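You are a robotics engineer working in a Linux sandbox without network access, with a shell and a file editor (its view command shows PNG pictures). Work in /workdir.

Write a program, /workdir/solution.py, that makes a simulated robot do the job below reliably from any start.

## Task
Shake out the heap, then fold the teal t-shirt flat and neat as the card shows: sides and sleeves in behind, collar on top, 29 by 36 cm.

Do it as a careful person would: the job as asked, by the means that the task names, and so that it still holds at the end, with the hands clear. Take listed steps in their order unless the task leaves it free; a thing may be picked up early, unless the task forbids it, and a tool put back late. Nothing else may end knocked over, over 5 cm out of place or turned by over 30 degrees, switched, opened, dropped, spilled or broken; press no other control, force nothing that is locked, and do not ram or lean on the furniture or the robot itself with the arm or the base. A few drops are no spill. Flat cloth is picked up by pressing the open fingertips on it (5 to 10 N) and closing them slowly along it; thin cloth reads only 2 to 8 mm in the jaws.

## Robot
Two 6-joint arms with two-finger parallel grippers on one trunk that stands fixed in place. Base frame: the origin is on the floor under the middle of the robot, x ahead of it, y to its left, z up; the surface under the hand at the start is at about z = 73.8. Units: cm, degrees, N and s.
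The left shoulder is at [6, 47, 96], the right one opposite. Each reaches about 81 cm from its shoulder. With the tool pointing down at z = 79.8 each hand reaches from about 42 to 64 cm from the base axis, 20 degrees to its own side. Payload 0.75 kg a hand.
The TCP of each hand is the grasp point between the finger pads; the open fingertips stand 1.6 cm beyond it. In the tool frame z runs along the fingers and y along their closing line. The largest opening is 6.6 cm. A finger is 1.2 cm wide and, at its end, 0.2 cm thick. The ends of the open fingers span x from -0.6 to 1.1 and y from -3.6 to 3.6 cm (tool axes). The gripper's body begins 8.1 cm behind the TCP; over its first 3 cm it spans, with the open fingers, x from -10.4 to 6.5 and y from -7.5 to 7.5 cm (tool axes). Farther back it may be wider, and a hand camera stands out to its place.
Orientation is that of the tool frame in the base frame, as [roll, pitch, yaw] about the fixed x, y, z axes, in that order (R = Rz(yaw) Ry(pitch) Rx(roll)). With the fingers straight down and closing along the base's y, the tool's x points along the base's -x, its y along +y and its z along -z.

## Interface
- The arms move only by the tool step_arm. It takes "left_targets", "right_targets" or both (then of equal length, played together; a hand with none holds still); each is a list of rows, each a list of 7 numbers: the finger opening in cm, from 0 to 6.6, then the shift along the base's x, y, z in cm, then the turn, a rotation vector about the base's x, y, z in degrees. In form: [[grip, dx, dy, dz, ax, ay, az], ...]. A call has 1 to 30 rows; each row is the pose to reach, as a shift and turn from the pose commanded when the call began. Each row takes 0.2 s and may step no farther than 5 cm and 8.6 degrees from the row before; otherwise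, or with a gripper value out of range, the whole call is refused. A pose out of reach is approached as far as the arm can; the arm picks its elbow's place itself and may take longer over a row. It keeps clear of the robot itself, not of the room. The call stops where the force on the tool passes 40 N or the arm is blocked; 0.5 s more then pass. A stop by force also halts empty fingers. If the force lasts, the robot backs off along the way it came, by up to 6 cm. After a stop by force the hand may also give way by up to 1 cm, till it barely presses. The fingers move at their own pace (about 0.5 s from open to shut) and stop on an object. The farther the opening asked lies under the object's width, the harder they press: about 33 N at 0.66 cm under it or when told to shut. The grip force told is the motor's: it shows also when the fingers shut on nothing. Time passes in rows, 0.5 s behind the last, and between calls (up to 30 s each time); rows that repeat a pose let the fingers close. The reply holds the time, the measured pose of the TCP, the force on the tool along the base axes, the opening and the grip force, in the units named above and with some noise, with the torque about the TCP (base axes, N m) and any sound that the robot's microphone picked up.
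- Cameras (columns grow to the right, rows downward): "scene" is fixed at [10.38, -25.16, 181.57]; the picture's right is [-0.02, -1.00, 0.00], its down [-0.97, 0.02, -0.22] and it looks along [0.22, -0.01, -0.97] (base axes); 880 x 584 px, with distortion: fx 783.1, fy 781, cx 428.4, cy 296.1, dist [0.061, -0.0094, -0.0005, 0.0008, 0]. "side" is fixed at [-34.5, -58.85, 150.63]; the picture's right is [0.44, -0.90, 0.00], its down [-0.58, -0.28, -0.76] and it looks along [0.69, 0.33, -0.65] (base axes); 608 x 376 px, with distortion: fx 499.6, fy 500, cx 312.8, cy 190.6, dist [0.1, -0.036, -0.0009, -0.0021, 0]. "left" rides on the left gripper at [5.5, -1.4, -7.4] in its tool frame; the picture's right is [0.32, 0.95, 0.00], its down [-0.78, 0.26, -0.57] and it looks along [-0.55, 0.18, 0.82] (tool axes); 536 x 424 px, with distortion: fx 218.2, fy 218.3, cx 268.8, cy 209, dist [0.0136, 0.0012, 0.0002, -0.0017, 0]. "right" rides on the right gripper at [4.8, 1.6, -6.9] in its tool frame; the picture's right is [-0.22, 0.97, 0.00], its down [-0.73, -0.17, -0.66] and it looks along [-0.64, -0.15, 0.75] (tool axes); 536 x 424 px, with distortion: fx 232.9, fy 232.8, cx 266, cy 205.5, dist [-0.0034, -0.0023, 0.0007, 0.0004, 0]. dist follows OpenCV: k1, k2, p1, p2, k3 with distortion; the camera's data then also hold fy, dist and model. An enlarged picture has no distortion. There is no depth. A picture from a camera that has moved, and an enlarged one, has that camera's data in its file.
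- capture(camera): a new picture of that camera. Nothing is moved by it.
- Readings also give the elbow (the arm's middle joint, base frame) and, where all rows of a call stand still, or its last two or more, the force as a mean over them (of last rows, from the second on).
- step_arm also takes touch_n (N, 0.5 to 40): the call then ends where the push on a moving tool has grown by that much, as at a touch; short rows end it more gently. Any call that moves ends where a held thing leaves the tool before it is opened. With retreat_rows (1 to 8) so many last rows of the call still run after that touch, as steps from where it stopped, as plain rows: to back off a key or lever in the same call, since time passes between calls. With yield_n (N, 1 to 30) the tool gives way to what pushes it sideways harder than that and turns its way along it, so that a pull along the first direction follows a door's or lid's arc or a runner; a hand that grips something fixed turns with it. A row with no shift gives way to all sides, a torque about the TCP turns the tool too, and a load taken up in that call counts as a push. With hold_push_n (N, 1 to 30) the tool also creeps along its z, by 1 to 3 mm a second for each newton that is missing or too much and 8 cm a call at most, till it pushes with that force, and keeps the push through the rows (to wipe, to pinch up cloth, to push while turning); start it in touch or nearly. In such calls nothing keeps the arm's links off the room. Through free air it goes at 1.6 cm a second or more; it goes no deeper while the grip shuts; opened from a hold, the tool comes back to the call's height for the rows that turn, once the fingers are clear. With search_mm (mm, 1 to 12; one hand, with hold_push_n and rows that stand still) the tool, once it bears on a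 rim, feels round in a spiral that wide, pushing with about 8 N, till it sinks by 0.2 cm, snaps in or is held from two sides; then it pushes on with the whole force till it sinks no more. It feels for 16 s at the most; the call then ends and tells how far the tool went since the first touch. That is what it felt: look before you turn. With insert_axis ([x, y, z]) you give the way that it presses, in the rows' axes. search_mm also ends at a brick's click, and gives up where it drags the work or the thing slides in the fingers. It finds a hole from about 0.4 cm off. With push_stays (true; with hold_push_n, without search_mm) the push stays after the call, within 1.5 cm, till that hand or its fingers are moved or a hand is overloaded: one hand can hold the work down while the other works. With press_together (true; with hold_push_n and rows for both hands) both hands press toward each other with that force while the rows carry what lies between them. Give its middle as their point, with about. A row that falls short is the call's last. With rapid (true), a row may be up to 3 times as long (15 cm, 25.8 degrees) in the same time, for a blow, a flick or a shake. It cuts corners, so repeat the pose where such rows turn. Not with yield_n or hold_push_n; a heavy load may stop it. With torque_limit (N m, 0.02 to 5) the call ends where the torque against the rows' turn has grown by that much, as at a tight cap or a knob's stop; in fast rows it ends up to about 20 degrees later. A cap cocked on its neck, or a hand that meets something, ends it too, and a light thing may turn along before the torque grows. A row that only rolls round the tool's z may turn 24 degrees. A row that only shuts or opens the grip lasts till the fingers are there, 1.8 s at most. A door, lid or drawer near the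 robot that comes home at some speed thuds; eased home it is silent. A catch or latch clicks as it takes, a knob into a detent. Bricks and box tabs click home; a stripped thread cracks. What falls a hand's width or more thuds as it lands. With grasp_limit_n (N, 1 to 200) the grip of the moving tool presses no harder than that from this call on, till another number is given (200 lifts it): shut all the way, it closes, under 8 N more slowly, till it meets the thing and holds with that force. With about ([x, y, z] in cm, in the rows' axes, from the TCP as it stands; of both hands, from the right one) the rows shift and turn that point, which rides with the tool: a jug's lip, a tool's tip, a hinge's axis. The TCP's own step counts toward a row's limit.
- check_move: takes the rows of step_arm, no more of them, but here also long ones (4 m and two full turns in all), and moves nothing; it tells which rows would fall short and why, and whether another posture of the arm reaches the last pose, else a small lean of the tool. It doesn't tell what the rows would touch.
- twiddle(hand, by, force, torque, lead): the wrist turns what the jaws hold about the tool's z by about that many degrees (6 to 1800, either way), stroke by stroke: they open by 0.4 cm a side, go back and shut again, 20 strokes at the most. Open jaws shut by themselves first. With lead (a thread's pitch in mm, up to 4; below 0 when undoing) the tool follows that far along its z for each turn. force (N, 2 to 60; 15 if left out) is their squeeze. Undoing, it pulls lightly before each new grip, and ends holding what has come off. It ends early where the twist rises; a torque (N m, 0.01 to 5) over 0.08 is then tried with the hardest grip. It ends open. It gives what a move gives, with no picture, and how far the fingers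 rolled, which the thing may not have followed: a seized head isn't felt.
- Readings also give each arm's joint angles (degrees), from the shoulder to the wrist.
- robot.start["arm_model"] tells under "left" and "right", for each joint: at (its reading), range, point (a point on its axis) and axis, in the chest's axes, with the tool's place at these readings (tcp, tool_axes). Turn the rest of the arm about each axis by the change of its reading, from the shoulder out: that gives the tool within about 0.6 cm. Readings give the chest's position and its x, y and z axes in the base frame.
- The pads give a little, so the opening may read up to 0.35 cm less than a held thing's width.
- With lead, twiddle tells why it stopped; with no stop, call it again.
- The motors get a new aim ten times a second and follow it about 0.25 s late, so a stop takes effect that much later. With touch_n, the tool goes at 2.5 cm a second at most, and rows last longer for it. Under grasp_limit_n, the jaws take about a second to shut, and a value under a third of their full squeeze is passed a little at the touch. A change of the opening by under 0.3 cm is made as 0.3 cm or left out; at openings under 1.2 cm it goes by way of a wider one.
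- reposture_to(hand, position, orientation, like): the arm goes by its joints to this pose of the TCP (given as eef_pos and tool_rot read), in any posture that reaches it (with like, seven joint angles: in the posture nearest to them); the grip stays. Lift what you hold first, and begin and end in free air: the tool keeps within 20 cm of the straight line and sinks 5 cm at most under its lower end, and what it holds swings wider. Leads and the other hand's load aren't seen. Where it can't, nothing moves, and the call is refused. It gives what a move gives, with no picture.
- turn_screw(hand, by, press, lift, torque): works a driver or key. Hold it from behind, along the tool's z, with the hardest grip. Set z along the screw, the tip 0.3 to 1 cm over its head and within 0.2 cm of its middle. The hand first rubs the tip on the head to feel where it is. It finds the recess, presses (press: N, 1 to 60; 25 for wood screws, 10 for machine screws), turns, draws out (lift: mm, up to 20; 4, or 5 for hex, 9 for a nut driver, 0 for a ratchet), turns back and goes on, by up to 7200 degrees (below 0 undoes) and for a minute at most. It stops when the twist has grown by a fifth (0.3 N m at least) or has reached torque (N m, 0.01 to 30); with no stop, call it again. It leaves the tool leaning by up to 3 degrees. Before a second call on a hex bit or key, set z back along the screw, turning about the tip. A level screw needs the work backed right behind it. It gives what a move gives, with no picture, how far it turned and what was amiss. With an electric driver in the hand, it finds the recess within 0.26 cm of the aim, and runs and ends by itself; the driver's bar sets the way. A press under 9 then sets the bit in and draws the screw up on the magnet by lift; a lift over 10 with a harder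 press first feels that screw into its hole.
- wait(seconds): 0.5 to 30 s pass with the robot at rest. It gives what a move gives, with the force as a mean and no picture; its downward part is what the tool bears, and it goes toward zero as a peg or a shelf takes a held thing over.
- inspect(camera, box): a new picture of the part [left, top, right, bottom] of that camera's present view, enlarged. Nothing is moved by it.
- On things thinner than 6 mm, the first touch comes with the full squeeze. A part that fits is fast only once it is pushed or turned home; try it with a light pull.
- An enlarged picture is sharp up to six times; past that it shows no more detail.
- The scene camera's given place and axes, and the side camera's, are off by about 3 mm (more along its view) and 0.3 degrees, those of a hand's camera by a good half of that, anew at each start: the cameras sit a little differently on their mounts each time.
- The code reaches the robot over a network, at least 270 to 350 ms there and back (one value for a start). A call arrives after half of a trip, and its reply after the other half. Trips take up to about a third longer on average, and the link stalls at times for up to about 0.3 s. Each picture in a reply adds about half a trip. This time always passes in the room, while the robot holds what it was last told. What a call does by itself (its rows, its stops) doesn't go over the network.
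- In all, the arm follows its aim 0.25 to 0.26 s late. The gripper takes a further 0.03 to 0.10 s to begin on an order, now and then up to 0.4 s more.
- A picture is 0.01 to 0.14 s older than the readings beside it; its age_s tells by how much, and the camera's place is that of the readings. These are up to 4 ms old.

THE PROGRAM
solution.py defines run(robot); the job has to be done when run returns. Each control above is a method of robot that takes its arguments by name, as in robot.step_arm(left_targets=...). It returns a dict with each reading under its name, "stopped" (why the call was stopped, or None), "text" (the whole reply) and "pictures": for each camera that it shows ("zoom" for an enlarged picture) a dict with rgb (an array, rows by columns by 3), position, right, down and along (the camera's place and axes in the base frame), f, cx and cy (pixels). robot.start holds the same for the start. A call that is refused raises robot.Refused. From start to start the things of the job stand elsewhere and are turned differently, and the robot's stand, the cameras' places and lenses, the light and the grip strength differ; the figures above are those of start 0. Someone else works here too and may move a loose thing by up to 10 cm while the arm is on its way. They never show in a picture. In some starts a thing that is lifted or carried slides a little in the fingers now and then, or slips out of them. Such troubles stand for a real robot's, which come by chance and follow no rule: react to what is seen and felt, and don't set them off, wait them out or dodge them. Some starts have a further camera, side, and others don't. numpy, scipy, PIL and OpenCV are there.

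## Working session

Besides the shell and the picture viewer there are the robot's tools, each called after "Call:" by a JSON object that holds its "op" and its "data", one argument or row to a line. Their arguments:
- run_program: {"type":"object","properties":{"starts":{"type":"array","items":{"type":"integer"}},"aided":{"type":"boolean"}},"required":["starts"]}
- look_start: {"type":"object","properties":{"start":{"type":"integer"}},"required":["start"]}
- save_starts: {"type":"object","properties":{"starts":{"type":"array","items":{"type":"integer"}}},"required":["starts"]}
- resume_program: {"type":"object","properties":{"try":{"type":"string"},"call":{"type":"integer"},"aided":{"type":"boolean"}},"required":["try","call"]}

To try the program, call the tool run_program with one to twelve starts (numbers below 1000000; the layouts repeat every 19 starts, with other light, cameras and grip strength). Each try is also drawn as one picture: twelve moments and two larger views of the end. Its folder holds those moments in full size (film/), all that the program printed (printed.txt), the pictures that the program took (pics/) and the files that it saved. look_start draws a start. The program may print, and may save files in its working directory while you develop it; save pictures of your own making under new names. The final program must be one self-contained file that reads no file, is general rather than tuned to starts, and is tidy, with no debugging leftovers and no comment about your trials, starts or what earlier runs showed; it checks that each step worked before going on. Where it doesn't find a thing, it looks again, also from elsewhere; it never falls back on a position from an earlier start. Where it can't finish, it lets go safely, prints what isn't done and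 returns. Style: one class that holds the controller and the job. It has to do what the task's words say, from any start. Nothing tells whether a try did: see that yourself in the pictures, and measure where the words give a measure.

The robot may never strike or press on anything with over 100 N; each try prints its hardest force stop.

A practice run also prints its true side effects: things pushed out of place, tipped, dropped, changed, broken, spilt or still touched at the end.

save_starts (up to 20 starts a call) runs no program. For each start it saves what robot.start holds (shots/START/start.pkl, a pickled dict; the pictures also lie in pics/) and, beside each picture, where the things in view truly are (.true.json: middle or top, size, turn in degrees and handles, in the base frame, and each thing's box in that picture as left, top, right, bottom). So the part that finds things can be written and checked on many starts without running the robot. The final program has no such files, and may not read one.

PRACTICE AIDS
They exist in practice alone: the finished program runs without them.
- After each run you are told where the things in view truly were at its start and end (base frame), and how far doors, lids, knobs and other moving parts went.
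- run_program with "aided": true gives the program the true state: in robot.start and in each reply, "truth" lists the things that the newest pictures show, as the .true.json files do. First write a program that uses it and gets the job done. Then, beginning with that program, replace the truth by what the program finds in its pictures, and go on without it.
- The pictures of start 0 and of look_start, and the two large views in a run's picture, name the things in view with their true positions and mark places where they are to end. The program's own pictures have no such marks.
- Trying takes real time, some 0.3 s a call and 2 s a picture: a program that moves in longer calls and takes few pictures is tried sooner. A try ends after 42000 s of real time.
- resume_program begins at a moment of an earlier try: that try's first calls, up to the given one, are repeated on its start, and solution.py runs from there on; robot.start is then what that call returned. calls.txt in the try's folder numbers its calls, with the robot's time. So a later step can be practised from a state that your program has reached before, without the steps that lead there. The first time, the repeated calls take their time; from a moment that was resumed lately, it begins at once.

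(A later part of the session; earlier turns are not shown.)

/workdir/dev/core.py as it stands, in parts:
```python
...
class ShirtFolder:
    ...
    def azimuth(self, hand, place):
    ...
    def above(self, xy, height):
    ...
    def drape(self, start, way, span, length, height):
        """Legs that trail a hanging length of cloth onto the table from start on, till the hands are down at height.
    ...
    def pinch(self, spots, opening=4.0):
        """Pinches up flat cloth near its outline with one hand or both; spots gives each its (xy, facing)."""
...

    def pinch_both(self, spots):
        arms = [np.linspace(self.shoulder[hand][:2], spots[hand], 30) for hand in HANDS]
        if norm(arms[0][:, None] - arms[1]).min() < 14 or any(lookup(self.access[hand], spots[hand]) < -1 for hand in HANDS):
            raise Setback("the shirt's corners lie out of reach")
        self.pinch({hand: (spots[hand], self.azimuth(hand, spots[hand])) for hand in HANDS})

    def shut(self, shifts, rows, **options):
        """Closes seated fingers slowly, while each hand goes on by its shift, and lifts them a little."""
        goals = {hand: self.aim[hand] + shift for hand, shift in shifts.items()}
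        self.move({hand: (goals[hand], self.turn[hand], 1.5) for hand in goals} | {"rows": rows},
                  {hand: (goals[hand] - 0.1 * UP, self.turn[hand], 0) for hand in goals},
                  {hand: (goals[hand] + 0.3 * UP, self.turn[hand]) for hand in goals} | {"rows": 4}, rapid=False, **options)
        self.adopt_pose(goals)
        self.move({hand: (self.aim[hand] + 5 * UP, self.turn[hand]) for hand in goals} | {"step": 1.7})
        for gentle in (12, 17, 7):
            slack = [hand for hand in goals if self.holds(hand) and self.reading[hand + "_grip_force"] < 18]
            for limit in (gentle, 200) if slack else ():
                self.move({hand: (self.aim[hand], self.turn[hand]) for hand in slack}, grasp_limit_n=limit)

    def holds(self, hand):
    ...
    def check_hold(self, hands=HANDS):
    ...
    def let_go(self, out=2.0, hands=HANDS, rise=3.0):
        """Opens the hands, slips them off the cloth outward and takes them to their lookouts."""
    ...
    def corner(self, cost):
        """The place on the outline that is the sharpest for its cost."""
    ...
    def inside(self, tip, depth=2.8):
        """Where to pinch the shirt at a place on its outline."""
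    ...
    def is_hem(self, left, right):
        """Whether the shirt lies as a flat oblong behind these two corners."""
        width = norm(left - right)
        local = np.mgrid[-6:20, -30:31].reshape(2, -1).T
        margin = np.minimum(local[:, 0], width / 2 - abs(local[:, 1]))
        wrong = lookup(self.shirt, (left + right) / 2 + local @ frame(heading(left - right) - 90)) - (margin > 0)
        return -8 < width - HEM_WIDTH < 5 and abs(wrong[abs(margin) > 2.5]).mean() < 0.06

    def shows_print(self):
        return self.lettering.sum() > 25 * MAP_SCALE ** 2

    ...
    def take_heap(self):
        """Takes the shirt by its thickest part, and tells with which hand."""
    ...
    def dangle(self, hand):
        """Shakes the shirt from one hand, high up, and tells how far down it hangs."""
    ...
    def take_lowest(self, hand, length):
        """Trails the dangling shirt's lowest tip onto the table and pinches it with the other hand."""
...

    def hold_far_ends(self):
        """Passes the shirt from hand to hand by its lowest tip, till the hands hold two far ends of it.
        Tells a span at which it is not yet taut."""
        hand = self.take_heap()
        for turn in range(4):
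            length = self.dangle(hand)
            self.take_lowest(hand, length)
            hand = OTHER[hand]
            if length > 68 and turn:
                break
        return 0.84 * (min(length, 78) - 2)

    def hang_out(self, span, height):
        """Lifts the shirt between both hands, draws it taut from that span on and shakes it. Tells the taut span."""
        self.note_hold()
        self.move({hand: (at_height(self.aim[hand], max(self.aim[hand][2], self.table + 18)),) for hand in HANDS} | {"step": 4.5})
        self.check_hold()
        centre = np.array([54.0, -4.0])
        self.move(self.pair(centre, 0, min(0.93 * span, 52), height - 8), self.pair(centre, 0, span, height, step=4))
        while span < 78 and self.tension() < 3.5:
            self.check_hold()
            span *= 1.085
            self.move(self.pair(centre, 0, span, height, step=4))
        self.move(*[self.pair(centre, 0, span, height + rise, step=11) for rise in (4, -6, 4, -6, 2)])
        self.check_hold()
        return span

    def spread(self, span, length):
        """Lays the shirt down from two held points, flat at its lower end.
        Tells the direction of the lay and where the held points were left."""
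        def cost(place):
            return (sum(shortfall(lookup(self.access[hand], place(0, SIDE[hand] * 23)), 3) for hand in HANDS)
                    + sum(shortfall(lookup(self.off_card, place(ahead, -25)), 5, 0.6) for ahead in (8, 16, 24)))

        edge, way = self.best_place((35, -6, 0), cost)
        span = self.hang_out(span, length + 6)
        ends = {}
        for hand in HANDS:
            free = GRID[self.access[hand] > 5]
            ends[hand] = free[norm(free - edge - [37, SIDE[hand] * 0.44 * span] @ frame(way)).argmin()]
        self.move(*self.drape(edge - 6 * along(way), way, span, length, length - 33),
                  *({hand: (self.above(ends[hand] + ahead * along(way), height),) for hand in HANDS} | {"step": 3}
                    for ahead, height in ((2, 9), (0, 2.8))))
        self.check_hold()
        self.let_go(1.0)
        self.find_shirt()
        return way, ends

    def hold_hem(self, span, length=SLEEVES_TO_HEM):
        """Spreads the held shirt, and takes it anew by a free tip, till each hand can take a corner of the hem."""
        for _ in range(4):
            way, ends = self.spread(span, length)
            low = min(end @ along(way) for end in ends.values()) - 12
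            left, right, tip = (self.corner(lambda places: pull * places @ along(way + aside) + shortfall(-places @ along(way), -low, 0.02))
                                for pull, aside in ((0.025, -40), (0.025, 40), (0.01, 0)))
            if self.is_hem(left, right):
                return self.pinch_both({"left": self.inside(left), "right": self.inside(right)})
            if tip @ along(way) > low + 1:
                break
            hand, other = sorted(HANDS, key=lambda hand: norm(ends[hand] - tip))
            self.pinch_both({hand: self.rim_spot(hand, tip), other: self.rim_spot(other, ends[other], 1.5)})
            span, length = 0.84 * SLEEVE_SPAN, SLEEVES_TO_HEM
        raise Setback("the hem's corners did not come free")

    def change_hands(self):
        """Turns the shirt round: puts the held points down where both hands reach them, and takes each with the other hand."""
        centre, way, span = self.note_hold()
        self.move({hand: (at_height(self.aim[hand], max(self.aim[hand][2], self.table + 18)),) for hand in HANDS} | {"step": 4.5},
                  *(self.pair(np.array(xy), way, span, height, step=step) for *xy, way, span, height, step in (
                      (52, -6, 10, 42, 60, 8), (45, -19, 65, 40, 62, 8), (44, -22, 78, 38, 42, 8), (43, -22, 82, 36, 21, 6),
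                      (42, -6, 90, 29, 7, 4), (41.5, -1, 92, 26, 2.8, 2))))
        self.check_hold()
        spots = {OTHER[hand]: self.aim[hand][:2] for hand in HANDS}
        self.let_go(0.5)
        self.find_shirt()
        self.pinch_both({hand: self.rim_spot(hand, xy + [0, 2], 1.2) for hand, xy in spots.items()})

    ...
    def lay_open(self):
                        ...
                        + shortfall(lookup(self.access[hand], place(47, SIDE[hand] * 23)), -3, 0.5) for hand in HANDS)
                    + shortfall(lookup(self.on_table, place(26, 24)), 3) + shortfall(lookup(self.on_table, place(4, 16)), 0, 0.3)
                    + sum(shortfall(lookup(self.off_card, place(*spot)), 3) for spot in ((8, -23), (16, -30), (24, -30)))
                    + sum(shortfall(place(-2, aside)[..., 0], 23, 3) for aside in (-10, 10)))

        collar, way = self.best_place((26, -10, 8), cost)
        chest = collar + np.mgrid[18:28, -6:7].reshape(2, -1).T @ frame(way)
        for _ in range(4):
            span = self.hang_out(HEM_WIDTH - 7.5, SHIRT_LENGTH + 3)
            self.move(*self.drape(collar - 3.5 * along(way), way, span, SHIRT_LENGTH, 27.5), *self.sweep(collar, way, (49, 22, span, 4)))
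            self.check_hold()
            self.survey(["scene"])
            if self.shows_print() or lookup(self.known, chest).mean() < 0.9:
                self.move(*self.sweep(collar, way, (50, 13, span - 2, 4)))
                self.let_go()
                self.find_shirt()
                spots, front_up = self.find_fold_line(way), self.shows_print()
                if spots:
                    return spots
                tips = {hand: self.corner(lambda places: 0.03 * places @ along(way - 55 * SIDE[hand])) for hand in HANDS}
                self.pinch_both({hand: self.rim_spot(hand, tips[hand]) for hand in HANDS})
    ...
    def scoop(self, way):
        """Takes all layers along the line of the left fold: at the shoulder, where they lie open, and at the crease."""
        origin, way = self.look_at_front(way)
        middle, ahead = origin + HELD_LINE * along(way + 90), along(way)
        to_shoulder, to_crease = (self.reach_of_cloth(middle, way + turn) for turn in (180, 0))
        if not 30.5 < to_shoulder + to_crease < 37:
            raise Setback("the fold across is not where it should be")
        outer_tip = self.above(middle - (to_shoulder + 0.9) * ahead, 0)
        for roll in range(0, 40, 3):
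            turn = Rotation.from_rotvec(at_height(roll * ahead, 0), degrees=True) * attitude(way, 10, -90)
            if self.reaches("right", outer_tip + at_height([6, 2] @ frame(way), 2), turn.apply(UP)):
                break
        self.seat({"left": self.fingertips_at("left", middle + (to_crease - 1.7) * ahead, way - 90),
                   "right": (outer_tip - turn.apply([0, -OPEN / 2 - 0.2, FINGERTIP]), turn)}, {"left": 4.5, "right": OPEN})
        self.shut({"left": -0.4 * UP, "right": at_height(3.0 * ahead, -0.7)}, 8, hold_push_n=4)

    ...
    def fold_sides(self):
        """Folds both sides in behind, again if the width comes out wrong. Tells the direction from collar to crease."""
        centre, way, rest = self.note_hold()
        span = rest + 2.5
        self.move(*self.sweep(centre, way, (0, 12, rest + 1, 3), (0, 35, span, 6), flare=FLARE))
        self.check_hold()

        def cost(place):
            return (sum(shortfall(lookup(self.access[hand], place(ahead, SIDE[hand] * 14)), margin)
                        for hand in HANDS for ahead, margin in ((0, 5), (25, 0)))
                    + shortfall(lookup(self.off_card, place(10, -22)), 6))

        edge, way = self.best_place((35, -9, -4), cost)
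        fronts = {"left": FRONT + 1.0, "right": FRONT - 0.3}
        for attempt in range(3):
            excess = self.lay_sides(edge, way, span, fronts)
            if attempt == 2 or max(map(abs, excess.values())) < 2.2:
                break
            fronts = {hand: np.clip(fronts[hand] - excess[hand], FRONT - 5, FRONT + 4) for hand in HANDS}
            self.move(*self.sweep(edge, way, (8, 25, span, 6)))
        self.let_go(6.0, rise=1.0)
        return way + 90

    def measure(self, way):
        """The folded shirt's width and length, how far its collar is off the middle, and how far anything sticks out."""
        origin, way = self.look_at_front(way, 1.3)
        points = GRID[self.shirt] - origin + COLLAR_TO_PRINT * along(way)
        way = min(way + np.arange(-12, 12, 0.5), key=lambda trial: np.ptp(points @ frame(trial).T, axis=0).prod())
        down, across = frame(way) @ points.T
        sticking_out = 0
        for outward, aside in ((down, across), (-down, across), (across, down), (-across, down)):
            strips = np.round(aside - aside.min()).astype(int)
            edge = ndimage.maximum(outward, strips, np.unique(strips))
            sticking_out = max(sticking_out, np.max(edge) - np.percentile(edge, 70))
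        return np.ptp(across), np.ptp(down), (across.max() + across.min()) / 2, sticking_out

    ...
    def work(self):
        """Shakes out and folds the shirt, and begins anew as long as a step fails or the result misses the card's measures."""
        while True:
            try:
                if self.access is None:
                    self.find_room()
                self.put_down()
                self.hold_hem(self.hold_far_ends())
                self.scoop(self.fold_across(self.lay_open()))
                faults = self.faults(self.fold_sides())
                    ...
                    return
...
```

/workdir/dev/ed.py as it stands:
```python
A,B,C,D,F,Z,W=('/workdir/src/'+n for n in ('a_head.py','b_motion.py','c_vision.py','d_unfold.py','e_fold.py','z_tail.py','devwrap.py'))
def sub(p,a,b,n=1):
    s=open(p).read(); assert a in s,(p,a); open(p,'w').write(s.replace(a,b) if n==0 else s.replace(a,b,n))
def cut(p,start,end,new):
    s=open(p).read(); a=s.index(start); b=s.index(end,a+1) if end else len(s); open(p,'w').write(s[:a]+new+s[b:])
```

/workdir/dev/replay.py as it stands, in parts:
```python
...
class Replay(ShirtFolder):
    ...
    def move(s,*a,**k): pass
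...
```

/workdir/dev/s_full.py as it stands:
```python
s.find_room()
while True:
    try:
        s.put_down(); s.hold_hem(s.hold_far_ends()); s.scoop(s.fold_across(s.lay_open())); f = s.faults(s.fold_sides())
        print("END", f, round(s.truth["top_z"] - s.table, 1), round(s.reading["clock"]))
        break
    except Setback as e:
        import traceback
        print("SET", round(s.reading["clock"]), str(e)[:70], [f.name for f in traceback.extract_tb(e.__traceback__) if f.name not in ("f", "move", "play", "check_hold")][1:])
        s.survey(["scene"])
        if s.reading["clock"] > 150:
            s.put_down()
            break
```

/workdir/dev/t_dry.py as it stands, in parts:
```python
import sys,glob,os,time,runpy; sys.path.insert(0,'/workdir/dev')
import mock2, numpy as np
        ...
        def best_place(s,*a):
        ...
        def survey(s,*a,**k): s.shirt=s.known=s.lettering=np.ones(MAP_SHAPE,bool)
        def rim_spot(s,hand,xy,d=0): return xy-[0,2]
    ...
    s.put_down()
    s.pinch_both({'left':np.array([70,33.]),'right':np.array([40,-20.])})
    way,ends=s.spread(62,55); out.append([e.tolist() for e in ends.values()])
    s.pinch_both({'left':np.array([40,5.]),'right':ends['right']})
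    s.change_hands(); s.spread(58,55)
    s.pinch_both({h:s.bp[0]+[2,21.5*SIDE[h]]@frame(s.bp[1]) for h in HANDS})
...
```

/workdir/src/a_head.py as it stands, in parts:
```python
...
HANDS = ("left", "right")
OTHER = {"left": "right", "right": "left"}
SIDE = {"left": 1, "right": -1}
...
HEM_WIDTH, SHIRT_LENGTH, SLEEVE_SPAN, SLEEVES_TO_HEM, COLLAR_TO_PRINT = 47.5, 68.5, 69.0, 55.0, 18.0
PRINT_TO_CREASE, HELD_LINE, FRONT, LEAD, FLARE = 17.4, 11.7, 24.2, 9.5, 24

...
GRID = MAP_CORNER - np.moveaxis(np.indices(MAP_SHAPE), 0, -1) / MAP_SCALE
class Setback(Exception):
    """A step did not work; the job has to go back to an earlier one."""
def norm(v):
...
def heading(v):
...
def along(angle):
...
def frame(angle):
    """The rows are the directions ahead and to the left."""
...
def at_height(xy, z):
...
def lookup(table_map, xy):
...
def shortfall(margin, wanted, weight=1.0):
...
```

```bash
cd /workdir; python3 - <<'EOF'
import sys; sys.path.insert(0,'/workdir/dev')
from ed import *
cut(C,'        width = norm(left - right)\n','    def shows_print','''        width = norm(left - right)
        local = np.mgrid[-6:14, -30:31].reshape(2, -1).T
        margin = np.minimum(local[:, 0], width / 2 - abs(local[:, 1]))
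        cloth = lookup(self.shirt, (left + right) / 2 + local @ frame(heading(left - right) - 90))
        return (-8.5 < width - HEM_WIDTH < 2.5 and cloth[margin > 2.5].mean() > 0.985
                and cloth[(margin < -2.5) & (local[:, 0] < 10)].mean() < 0.05)

''')
cut(D,'    def hold_far_ends','    def hang_out','''    def hold_far_ends(self, hand):
        """Passes the shirt from hand to hand by its lowest tip, till the hands hold two far ends of it.
        Tells a span at which it is not yet taut."""
        for _ in range(4):
            length = self.dangle(hand)
            self.take_lowest(hand, length)
            hand = OTHER[hand]
            if length > SHIRT_LENGTH + 2:
                break
        return 0.84 * (min(length, 78) - 2)

''')
cut(D,'    def spread(self','    def change_hands','''    def spread(self, span, length):
        """Lays the shirt down from two held points, flat at its lower end, and maps it. The left hand lets go
        only if its camera is needed. Tells the direction of the lay and where the held points are."""
        def cost(place):
            return (sum(shortfall(lookup(self.access[hand], place(0, SIDE[hand] * 23)), 3) for hand in HANDS)
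                    + sum(shortfall(lookup(self.off_card, place(ahead, -25)), 5, 0.6) for ahead in (8, 16, 24)))

        edge, way = self.best_place((35, -6, 0), cost)
        span = self.hang_out(span, length + 6)
        ends = {}
        for hand, share in (("left", 0.5), ("right", -0.44)):
            free = GRID[self.access[hand] > 5]
            ends[hand] = free[norm(free - edge - [37, share * span] @ frame(way)).argmin()]
        self.move(*self.drape(edge - 6 * along(way), way, span, length, length - 33),
                  *({hand: (self.above(ends[hand] + ahead * along(way), height),) for hand in HANDS} | {"step": 3}
                    for ahead, height in ((2, 9), (0, 2.8))))
        self.check_hold()
        self.survey(["scene"])
        if lookup(self.known, edge + np.mgrid[-4:18, -20:28].reshape(2, -1).T @ frame(way)).mean() < 0.98:
            self.let_go(1.0, ["left"])
            self.survey(["scene", "left"])
        return way, ends

    def hold_hem(self, span, length=SLEEVES_TO_HEM):
        """Spreads the held shirt and moves one hand to a free tip, again and again, till both corners of the hem can be taken."""
        kept = None
        for _ in range(7):
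            way, ends = self.spread(span, length)
            low = min(end @ along(way) for end in ends.values()) - 9
            left, right, tip = (self.corner(lambda places: pull * places @ along(way + aside) + shortfall(-places @ along(way), -low, 0.02))
                                for pull, aside in ((0.025, -40), (0.025, 40), (0.01, 0)))
            if self.is_hem(left, right):
                self.let_go(1.0)
                return self.take({"left": self.inside(left), "right": self.inside(right)})
            hand, other = sorted(HANDS, key=lambda hand: norm(ends[hand] - tip))
            spots, length = {hand: self.rim_spot(hand, tip)}, SLEEVES_TO_HEM
            tangled = other == kept or tip @ along(way) > low + 4.5
            if not tangled and not self.holds(other):
                spots[other] = self.rim_spot(other, ends[other], 1.5)
            self.let_go(1.0, HANDS if tangled else [hand])
            self.take(spots)
            span, kept = (self.hold_far_ends(hand), None) if tangled else (0.8 * SLEEVE_SPAN, other)
        raise Setback("the hem's corners did not come free")

''')
cut(B,'    def pinch_both','    def shut','''    def take(self, spots):
        """Pinches the shirt at a spot for each hand that is named, facing away from the shoulder."""
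        arms = [np.linspace(self.shoulder[hand][:2], spots.get(hand, self.aim[hand][:2]), 30) for hand in HANDS]
        if norm(arms[0][:, None] - arms[1]).min() < 14 or any(lookup(self.access[hand], spots[hand]) < -2 for hand in spots):
            raise Setback("the shirt's corners lie out of reach")
        self.pinch({hand: (xy, self.azimuth(hand, xy)) for hand, xy in spots.items()})

''')
sub(D,'pinch_both','take',0); sub(W,'pinch_both','take',0); sub('dev/t_dry.py','pinch_both','take',0)
sub(D,'''            span = self.hang_out(HEM_WIDTH - 7.5, SHIRT_LENGTH + 3)
''','''            span = self.hang_out(HEM_WIDTH - 7.5, SHIRT_LENGTH + 3)
            if span > HEM_WIDTH + 10:
                self.hold_hem(0.9 * span)
                continue
''')
sub(D,'''        for _ in range(4):
            span = self.hang_out(HEM''','''        for _ in range(5):
            span = self.hang_out(HEM''')
sub(Z,'self.hold_far_ends()','self.hold_far_ends(self.take_heap())'); sub('dev/s_full.py','s.hold_far_ends()','s.hold_far_ends(s.take_heap())')
sub(A,'17.4, 11.7, 24.2, 9.5, 24','16.3, 10.9, 24.3, 9.5, 24')
sub(F,'{"left": FRONT + 1.0, "right": FRONT - 0.3}','{"left": FRONT + 2.4, "right": FRONT + 0.3}')
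sub(F,'max(map(abs, excess.values())) < 2.2','max(map(abs, excess.values())) < 2.0')
sub(F,'at_height(3.0 * ahead, -0.7)','at_height(np.clip(to_crease - 13, 3, 5) * ahead, -0.7)')
sub(F,'''        for outward, aside in ((down, across), (-down, across), (across, down), (-across, down)):''','''        for outward, aside, collar in ((down, across, 0), (-down, across, 0.8), (across, down, 0), (-across, down, 0)):''')
sub(F,'np.max(edge) - np.percentile(edge, 70))','np.max(edge) - collar - np.percentile(edge, 70))')
sub('dev/t_dry.py',"s.take({'left':np.array([40,5.]),'right':ends['right']})","s.let_go(1.,['left']); s.take({'left':np.array([40,5.])})")
sub('dev/t_dry.py',"s.spread(58,55)","s.spread(58,55); s.let_go(1.,['right']); s.take({'right':np.array([50,-20.])}); s.spread(55,55); s.let_go(1.)")
EOF
python3 build.py dev dev/s_full.py; python3 dev/t_dry.py | cut -c1-150; grep -A8 "^> scoop" runs/044_start22/log.txt | cut -c1-200; awk '/^#/{ if (match($0,/ t=[0-9.]+/)) {t=substr($0,RSTART+3,RLENGTH-3); if (t-p>9) print FILENAME, t-p, substr($0,1,170); p=t}} FNR==1{p=0}' runs/044*/log.txt
```

```text
> scoop 18.0
#134 scene 1/4089
#135 left 1/4090
#136 right 1/4091
   TRUTH [[44.9, -33.8, 76.1], [29.8, 11.2, 75.1], [34.1, 20.4, 73.1], [58.9, -31.4, 75.2]] neck [36.0, -16.3, 75.4] open 0.51 top 79.2
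STATE {'n': 136, 'table': 75.536, 'touches': [75.536, 75.04, 75.935, 75.0, 75.11, 75.01, 76.546, 75.15, 76.594, 75.747, 75.685], 'grey': {'scene': [0.007, -0.085], 'left': [-0.056, -0.042], 'right': [
< find_print [[52.41, -8.93], 23.0]
#137 step_arm 3/4094 t=329.3 | l [60.7 8.4 80.5] e[-0.4 -0.0 -0.5] F[0.2 -0.4 2.1] w4.54 g0 | r [33.6 -3.5 82.1] e[-0.3 0.6 0.1] F[1.0 0.3 0.7] w6.60 g0
#138 left 1/4094
runs/044_start1/log.txt 14 #100 step_arm 187/3082 t=212.0 | l [59.1 7.7 76.3] e[0.3 0.1 -0.0] F[-2.7 0.6 5.1] w0.27 g24 | r [65.1 -30.1 75.4] e[0.2 0.2 0.0] F[-2.0 -0.5 7.3] w0.27 g4
runs/044_start1/log.txt 9.2 #119 step_arm 100/3492 t=256.9 | l [31.7 8.4 75.5] e[-0.0 0.0 -0.1] F[1.0 -2.2 3.8] w0.16 g24 | r [74.8 -28.5 75.1] e[-0.2 0.7 0.0] F[-5.6 -1.4 7.0] w0.29 g6
runs/044_start14/log.txt 19.2 #53 step_arm 281/2110 t=130.5 | l [69.0 23.3 76.0] e[0.2 -0.2 -0.0] F[0.1 0.4 6.6] w0.62 g3 | r [37.2 -11.8 75.8] e[0.2 0.2 -0.2] F[-0.5 -0.6 9.5] w0.51 g2
runs/044_start14/log.txt 10.2 #72 step_arm 151/2713 t=176.8 | l [41.2 12.2 76.0] e[0.1 -0.3 -0.0] F[-0.4 -0.1 11.7] w0.48 g7 | r [40.6 -28.9 75.9] e[0.4 -0.0 -0.0] F[1.0 -0.6 12.2] w0.31 g22
runs/044_start14/log.txt 14.3 #96 step_arm 192/3409 t=239.6 | l [56.1 -2.1 75.8] e[0.1 -0.1 -0.1] F[-1.3 1.1 5.3] w0.29 g22 | r [30.1 -1.0 76.0] e[0.5 0.1 -0.1] F[0.1 -0.8 5.9] w0.55 g17
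runs/044_start17/log.txt 9.4 #135 step_arm 108/3892 t=280.5 | l [48.1 44.4 117.5] e[0.1 0.4 -0.2] F[-2.8 0.0 -3.4] w6.60 g0 | r [48.3 -52.1 117.7] e[0.3 -0.1 -0.0] F[-3.6 0.5 -3.1] w6.60 g0
runs/044_start19/log.txt 13.5 #29 step_arm 291/1074 t=61.1 | l [28.9 -5.7 75.1] e[0.0 -0.2 -0.0] F[-0.7 1.8 7.6] w0.38 g33
runs/044_start22/log.txt 23.2 #55 step_arm 351/2168 t=136.0 | l [69.0 25.2 77.5] e[0.1 -0.3 -0.1] F[0.9 0.8 4.9] w0.36 g12 | r [49.7 -21.4 76.8] e[0.1 0.1 0.0] F[-0.3 -0.2 12.3] w0.32 g33
runs/044_start22/log.txt 9.5 #100 step_arm 109/3365 t=241.0 | l [54.4 -1.6 78.0] e[-0.7 -0.7 -0.0] F[1.3 -3.0 7.5] w0.00 g26 | r [29.8 -0.2 77.0] e[0.3 0.1 0.0] F[-0.6 -2.1 7.8] w0.79 g8
runs/044_start31/log.txt 10.3 #45 step_arm 194/1810 t=102.2 | l [48.5 44.1 116.9] e[0.5 0.1 -1.2] F[3.1 0.4 2.5] w6.60 g0 | r [49.1 -52.5 116.5] e[1.1 -0.5 -1.6] F[1.4 0.0 0.2] w6.60 g0
runs/044_start9/log.txt 9.1 #14 step_arm 235/433 t=27.6 | r [36.6 -6.8 78.5] e[0.0 0.1 -0.4] F[-1.5 -0.6 1.9] w0.85 g15
runs/044_start9/log.txt 9.4 #104 step_arm 128/3299 t=235.8 | l [54.0 0.8 74.7] e[-0.1 -0.5 0.0] F[0.2 -1.0 6.3] w0.00 g26 | r [29.3 0.1 75.4] e[0.3 0.3 0.0] F[-0.1 0.6 7.5] w0.38 g33
runs/044_start9/log.txt 9.4 #112 step_arm 120/3570 t=257.7 | l [56.7 0.3 74.9] e[-0.1 -0.4 -0.0] F[0.0 -0.7 5.2] w0.20 g34Traceback (most recent call last):
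  File "/workdir/dev/t_dry.py", line 29, in <module>
    s.scoop(s.fold_across(s.lay_open())); s.k+=1; s.fold_sides()
                          ~~~~~~~~~~^^
  File "/workdir/solution.py", line 1186, in f
    out = getattr(ShirtFolder, name)(s, *a, **k)
  File "/workdir/solution.py", line 914, in lay_open
    self.hold_hem(0.9 * span)
    ~~~~~~~~~~~~~^^^^^^^^^^^^
  File "/workdir/solution.py", line 1186, in f
    out = getattr(ShirtFolder, name)(s, *a, **k)
  File "/workdir/solution.py", line 860, in hold_hem
    left, right, tip = (self.corner(lambda places: pull * places @ along(way + aside) + shortfall(-places @ along(way), -low, 0.02))
    ^^^^^^^^^^^^^^^^
  File "/workdir/solution.py", line 860, in <genexpr>
    left, right, tip = (self.corner(lambda places: pull * places @ along(way + aside) + shortfall(-places @ along(way), -low, 0.02))
                        ~~~~~~~~~~~^^^^^^^^^^^^^^^^^^^^^^^^^^^^^^^^^^^^^^^^^^^^^^^^^^^^^^^^^^^^^^^^^^^^^^^^^^^^^^^^^^^^^^^^^^^^^^^^^
  File "/workdir/solution.py", line 1170, in corner
    out = super().corner(cost); s.mark([out], (255, 255, 255)); print("< corner", out.round(1).tolist())
  File "/workdir/solution.py", line 581, in corner
    raise Setback("the shirt's outline was not found")
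<run_path>.Setback: the shirt's outline was not found
```

```bash
cd /workdir && ls && wc -l src/*.py && cat src/a_head.py
```

```text
build.py
dev
geo.py
lg.sh
mont.py
pics
runs
sheet.py
shots
show.sh
solution.py
src
src_028
src_033
src_038
src_044
st.sh
start0
topv.py
view
  185 src/a_head.py
  290 src/b_motion.py
  267 src/c_vision.py
  192 src/d_unfold.py
  127 src/devwrap.py
  119 src/e_fold.py
   27 src/z_tail.py
 1207 total
"""Shakes out a heaped t-shirt and folds it to 29 by 36 cm, front and collar on top.

Lengths are in cm, angles in degrees, places in the robot's base frame.
"""
import contextlib
import itertools
import re

import cv2
import numpy as np
from scipy import ndimage, optimize
from scipy.spatial.transform import Rotation

HANDS = ("left", "right")
OTHER = {"left": "right", "right": "left"}
SIDE = {"left": 1, "right": -1}
OPEN = 6.6
FINGERTIP = 1.6
UPPER_ARM, HAND_LENGTH = 30.3, 20.0
TABLE_REACH = 71.0
TABLE_WIDTH, PLATE_FRONT = 70.0, 18.0
MIDDLE = np.array([45.0, -7.0])
UP = np.array([0.0, 0.0, 1.0])
FINGERS_DOWN = Rotation.from_euler("xyz", [180, 0, 180], degrees=True)

WIDTH, LENGTH, TOLERANCE, STICKS_OUT, STANDS_UP = 29.0, 36.0, 2.5, 1.5, 1.9
HEM_WIDTH, SHIRT_LENGTH, SLEEVE_SPAN, SLEEVES_TO_HEM, COLLAR_TO_PRINT = 47.5, 68.5, 69.0, 55.0, 18.0
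PRINT_TO_CREASE, HELD_LINE, FRONT, LEAD, FLARE = 16.3, 10.9, 24.3, 9.5, 24

LAST_START = 1200.0

CARD_WIDTH, CARD_DEPTH, CARD_HEIGHT = 36.0, 10.5, 19.6

# The table is mapped from above: rows run toward the robot, columns to its right.
MAP_CORNER, MAP_SCALE, MAP_SHAPE = np.array([105.0, 60.0]), 4, (400, 520)
GRID = MAP_CORNER - np.moveaxis(np.indices(MAP_SHAPE), 0, -1) / MAP_SCALE


class Setback(Exception):
    """A step did not work; the job has to go back to an earlier one."""


def norm(v):
    return np.linalg.norm(v, axis=-1)


def unit(v):
    return np.asarray(v, float) / max(norm(v), 1e-9)


def heading(v):
    return float(np.degrees(np.arctan2(v[1], v[0])))


def along(angle):
    return np.stack([np.cos(np.radians(angle)), np.sin(np.radians(angle))], -1)


def frame(angle):
    """The rows are the directions ahead and to the left."""
    return along(np.array([angle, angle + 90.0]))


def wrap(angle, period=360.0):
    return (angle + period / 2) % period - period / 2


def at_height(xy, z):
    xy = np.asarray(xy, float)[..., :2]
    return np.concatenate([xy, np.zeros_like(xy[..., :1]) + np.asarray(z)[..., None]], -1)


def attitude(azimuth, tilt=0.0, spin=0.0):
    """Fingers leaning by tilt toward azimuth, and spun about their own axis."""
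    return Rotation.from_euler("ZYZ", [azimuth, -tilt, spin], degrees=True) * FINGERS_DOWN


def disc(radius):
    size = 2 * round(radius * MAP_SCALE) + 1
    return cv2.getStructuringElement(cv2.MORPH_ELLIPSE, (size, size))


def largest(mask):
    count, labels, stats, _ = cv2.connectedComponentsWithStats(mask.astype(np.uint8))
    return labels == 1 + np.argmax(stats[1:, 4]) if count > 1 else np.zeros(mask.shape, bool)


def sample(image, pixels):
    """An image's values at (column, row) places."""
    pixels = np.asarray(pixels, float)
    values = ndimage.map_coordinates(image, pixels.reshape(-1, 2).T[::-1], np.float32, order=1, mode="nearest")
    return values.reshape(pixels.shape[:-1]).astype(float)


def lookup(table_map, xy):
    return sample(table_map, ((MAP_CORNER - xy) * MAP_SCALE)[..., ::-1])


def project(camera, points):
    """Pixels of points in a picture, and whether they fall inside it."""
    offset = points - camera["position"]
    depth = offset @ camera["along"]
    x, y = (np.clip(offset @ camera[axis] / np.maximum(depth, 1e-3), -1.7, 1.7) for axis in ("right", "down"))
    r2 = x * x + y * y
    k1, k2, p1, p2, k3 = np.zeros(5) if camera.get("dist") is None else camera["dist"]
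    radial = 1 + r2 * (k1 + r2 * (k2 + r2 * k3))
    column = camera["cx"] + camera["f"] * (x * radial + 2 * p1 * x * y + p2 * (r2 + 2 * x * x))
    row = camera["cy"] + (camera.get("fy") or camera["f"]) * (y * radial + p1 * (r2 + 2 * y * y) + 2 * p2 * x * y)
    rows, columns = camera["rgb"].shape[:2]
    inside = (depth > 1) & (1 + 3 * k1 * r2 + 5 * k2 * r2 ** 2 > 0.2)
    inside &= (column > 1) & (column < columns - 2) & (row > 1) & (row < rows - 2)
    return np.stack([column, row], -1), inside


def tints(rgb):
    """How red and how blue each pixel is against its green."""
    logs = np.log(cv2.GaussianBlur(rgb.astype(np.float32), (0, 0), 0.8) + 4)
    return logs[..., 0] - logs[..., 1], logs[..., 2] - logs[..., 1]


def weave(camera, points):
    """The fine grain that a picture shows on a millimetre grid of points."""
    light = np.log(cv2.remap(camera["rgb"][..., 1], project(camera, points)[0].astype(np.float32), None, cv2.INTER_CUBIC) + np.float32(4))
    grain = cv2.GaussianBlur(light, (0, 0), 1) - cv2.GaussianBlur(light, (0, 0), 3.5)
    return grain / np.sqrt(cv2.GaussianBlur(grain * grain, (0, 0), 5) + 1e-6)


def turned_to_match(camera, fixed, points, cloth):
    """The camera, turned so that it agrees with a fixed one about the cloth that lies near a grid of points."""
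    patches, searched = np.pad(weave(fixed, points), 15), np.pad(weave(camera, points), 85)
    matches = []
    for row, column in 15 * np.argwhere(cloth[::15, ::15]):
        _, likeness, _, best = cv2.minMaxLoc(cv2.matchTemplate(
            searched[row:row + 171, column:column + 171], patches[row:row + 31, column:column + 31], cv2.TM_CCORR_NORMED))
        if likeness > 0.5:
            matches.append((points[row, column], points[row, column] + at_height(best[::-1], 70) / 10 - 7))
    if len(matches) < 10:
        return camera
    places, found = np.swapaxes(matches, 0, 1)
    first, second = places - fixed["position"], found - camera["position"]

    def misfit(change):
        rays, eye = Rotation.from_rotvec(change[:3]).apply(second), camera["position"] + change[3] * second.mean(0)
        miss = (eye + rays * (places - eye)[:, 2:] / rays[:, 2:] - places) @ [1, 1j, 0]
        heights = miss / ((first / first[:, 2:] - rays / rays[:, 2:]) @ [1, 1j, 0])
        return np.append(heights.imag, 0.1 * heights.real)

    change = np.zeros(4)
    for scale in (1.2, 0.4, 0.1):
        change = optimize.least_squares(misfit, change, loss="cauchy", f_scale=scale, x_scale=0.02).x
    axes = {axis: Rotation.from_rotvec(change[:3]).apply(camera[axis]) for axis in ("right", "down", "along")}
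    return camera | axes | {"position": camera["position"] + change[3] * second.mean(0)}


def card_likeness(camera):
    """Positive where a picture shows lettered cream paper, negative elsewhere."""
    warm = cv2.GaussianBlur(camera["red"] / 2 - camera["blue"], (0, 0), 1.5)
    light = np.log(camera["rgb"][..., 0] + np.float32(4))
    light -= np.median(light[(abs(warm) < 0.03) & (light > np.percentile(light, 35))])
    paper = cv2.morphologyEx(light, cv2.MORPH_CLOSE, np.ones((5, 5)))
    cream = (warm > 0.05) & (paper > -0.1)
    cream &= cv2.blur((cream & (paper - light > 0.15)).astype(np.float32), (31, 31)) > 0.04
    return cream - np.float32(0.35)


def shortfall(margin, wanted, weight=1.0):
    return weight * np.maximum(wanted - margin, 0) ** 2


class ShirtFolder:
    def __init__(self, robot):
        self.robot = robot
        self.reading = robot.start
        self.shoulder = {hand: np.array([6.0, 47.0 * SIDE[hand], 96.0]) for hand in HANDS}
        self.aim, self.turn, self.grip = {}, {}, {hand: OPEN for hand in HANDS}
        self.adopt_pose(HANDS)
        self.twist = dict.fromkeys(HANDS, 0.0)
        self.table, self.touches = 73.8, []
        self.grey = {}
        self.camera_skew = {hand: np.zeros(3) for hand in HANDS}
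        self.viewpoints = itertools.cycle((0, 8, -8))
        self.edges = self.card = None
        self.on_table = self.off_card = self.access = None
        self.shirt = self.known = self.lettering = None
```

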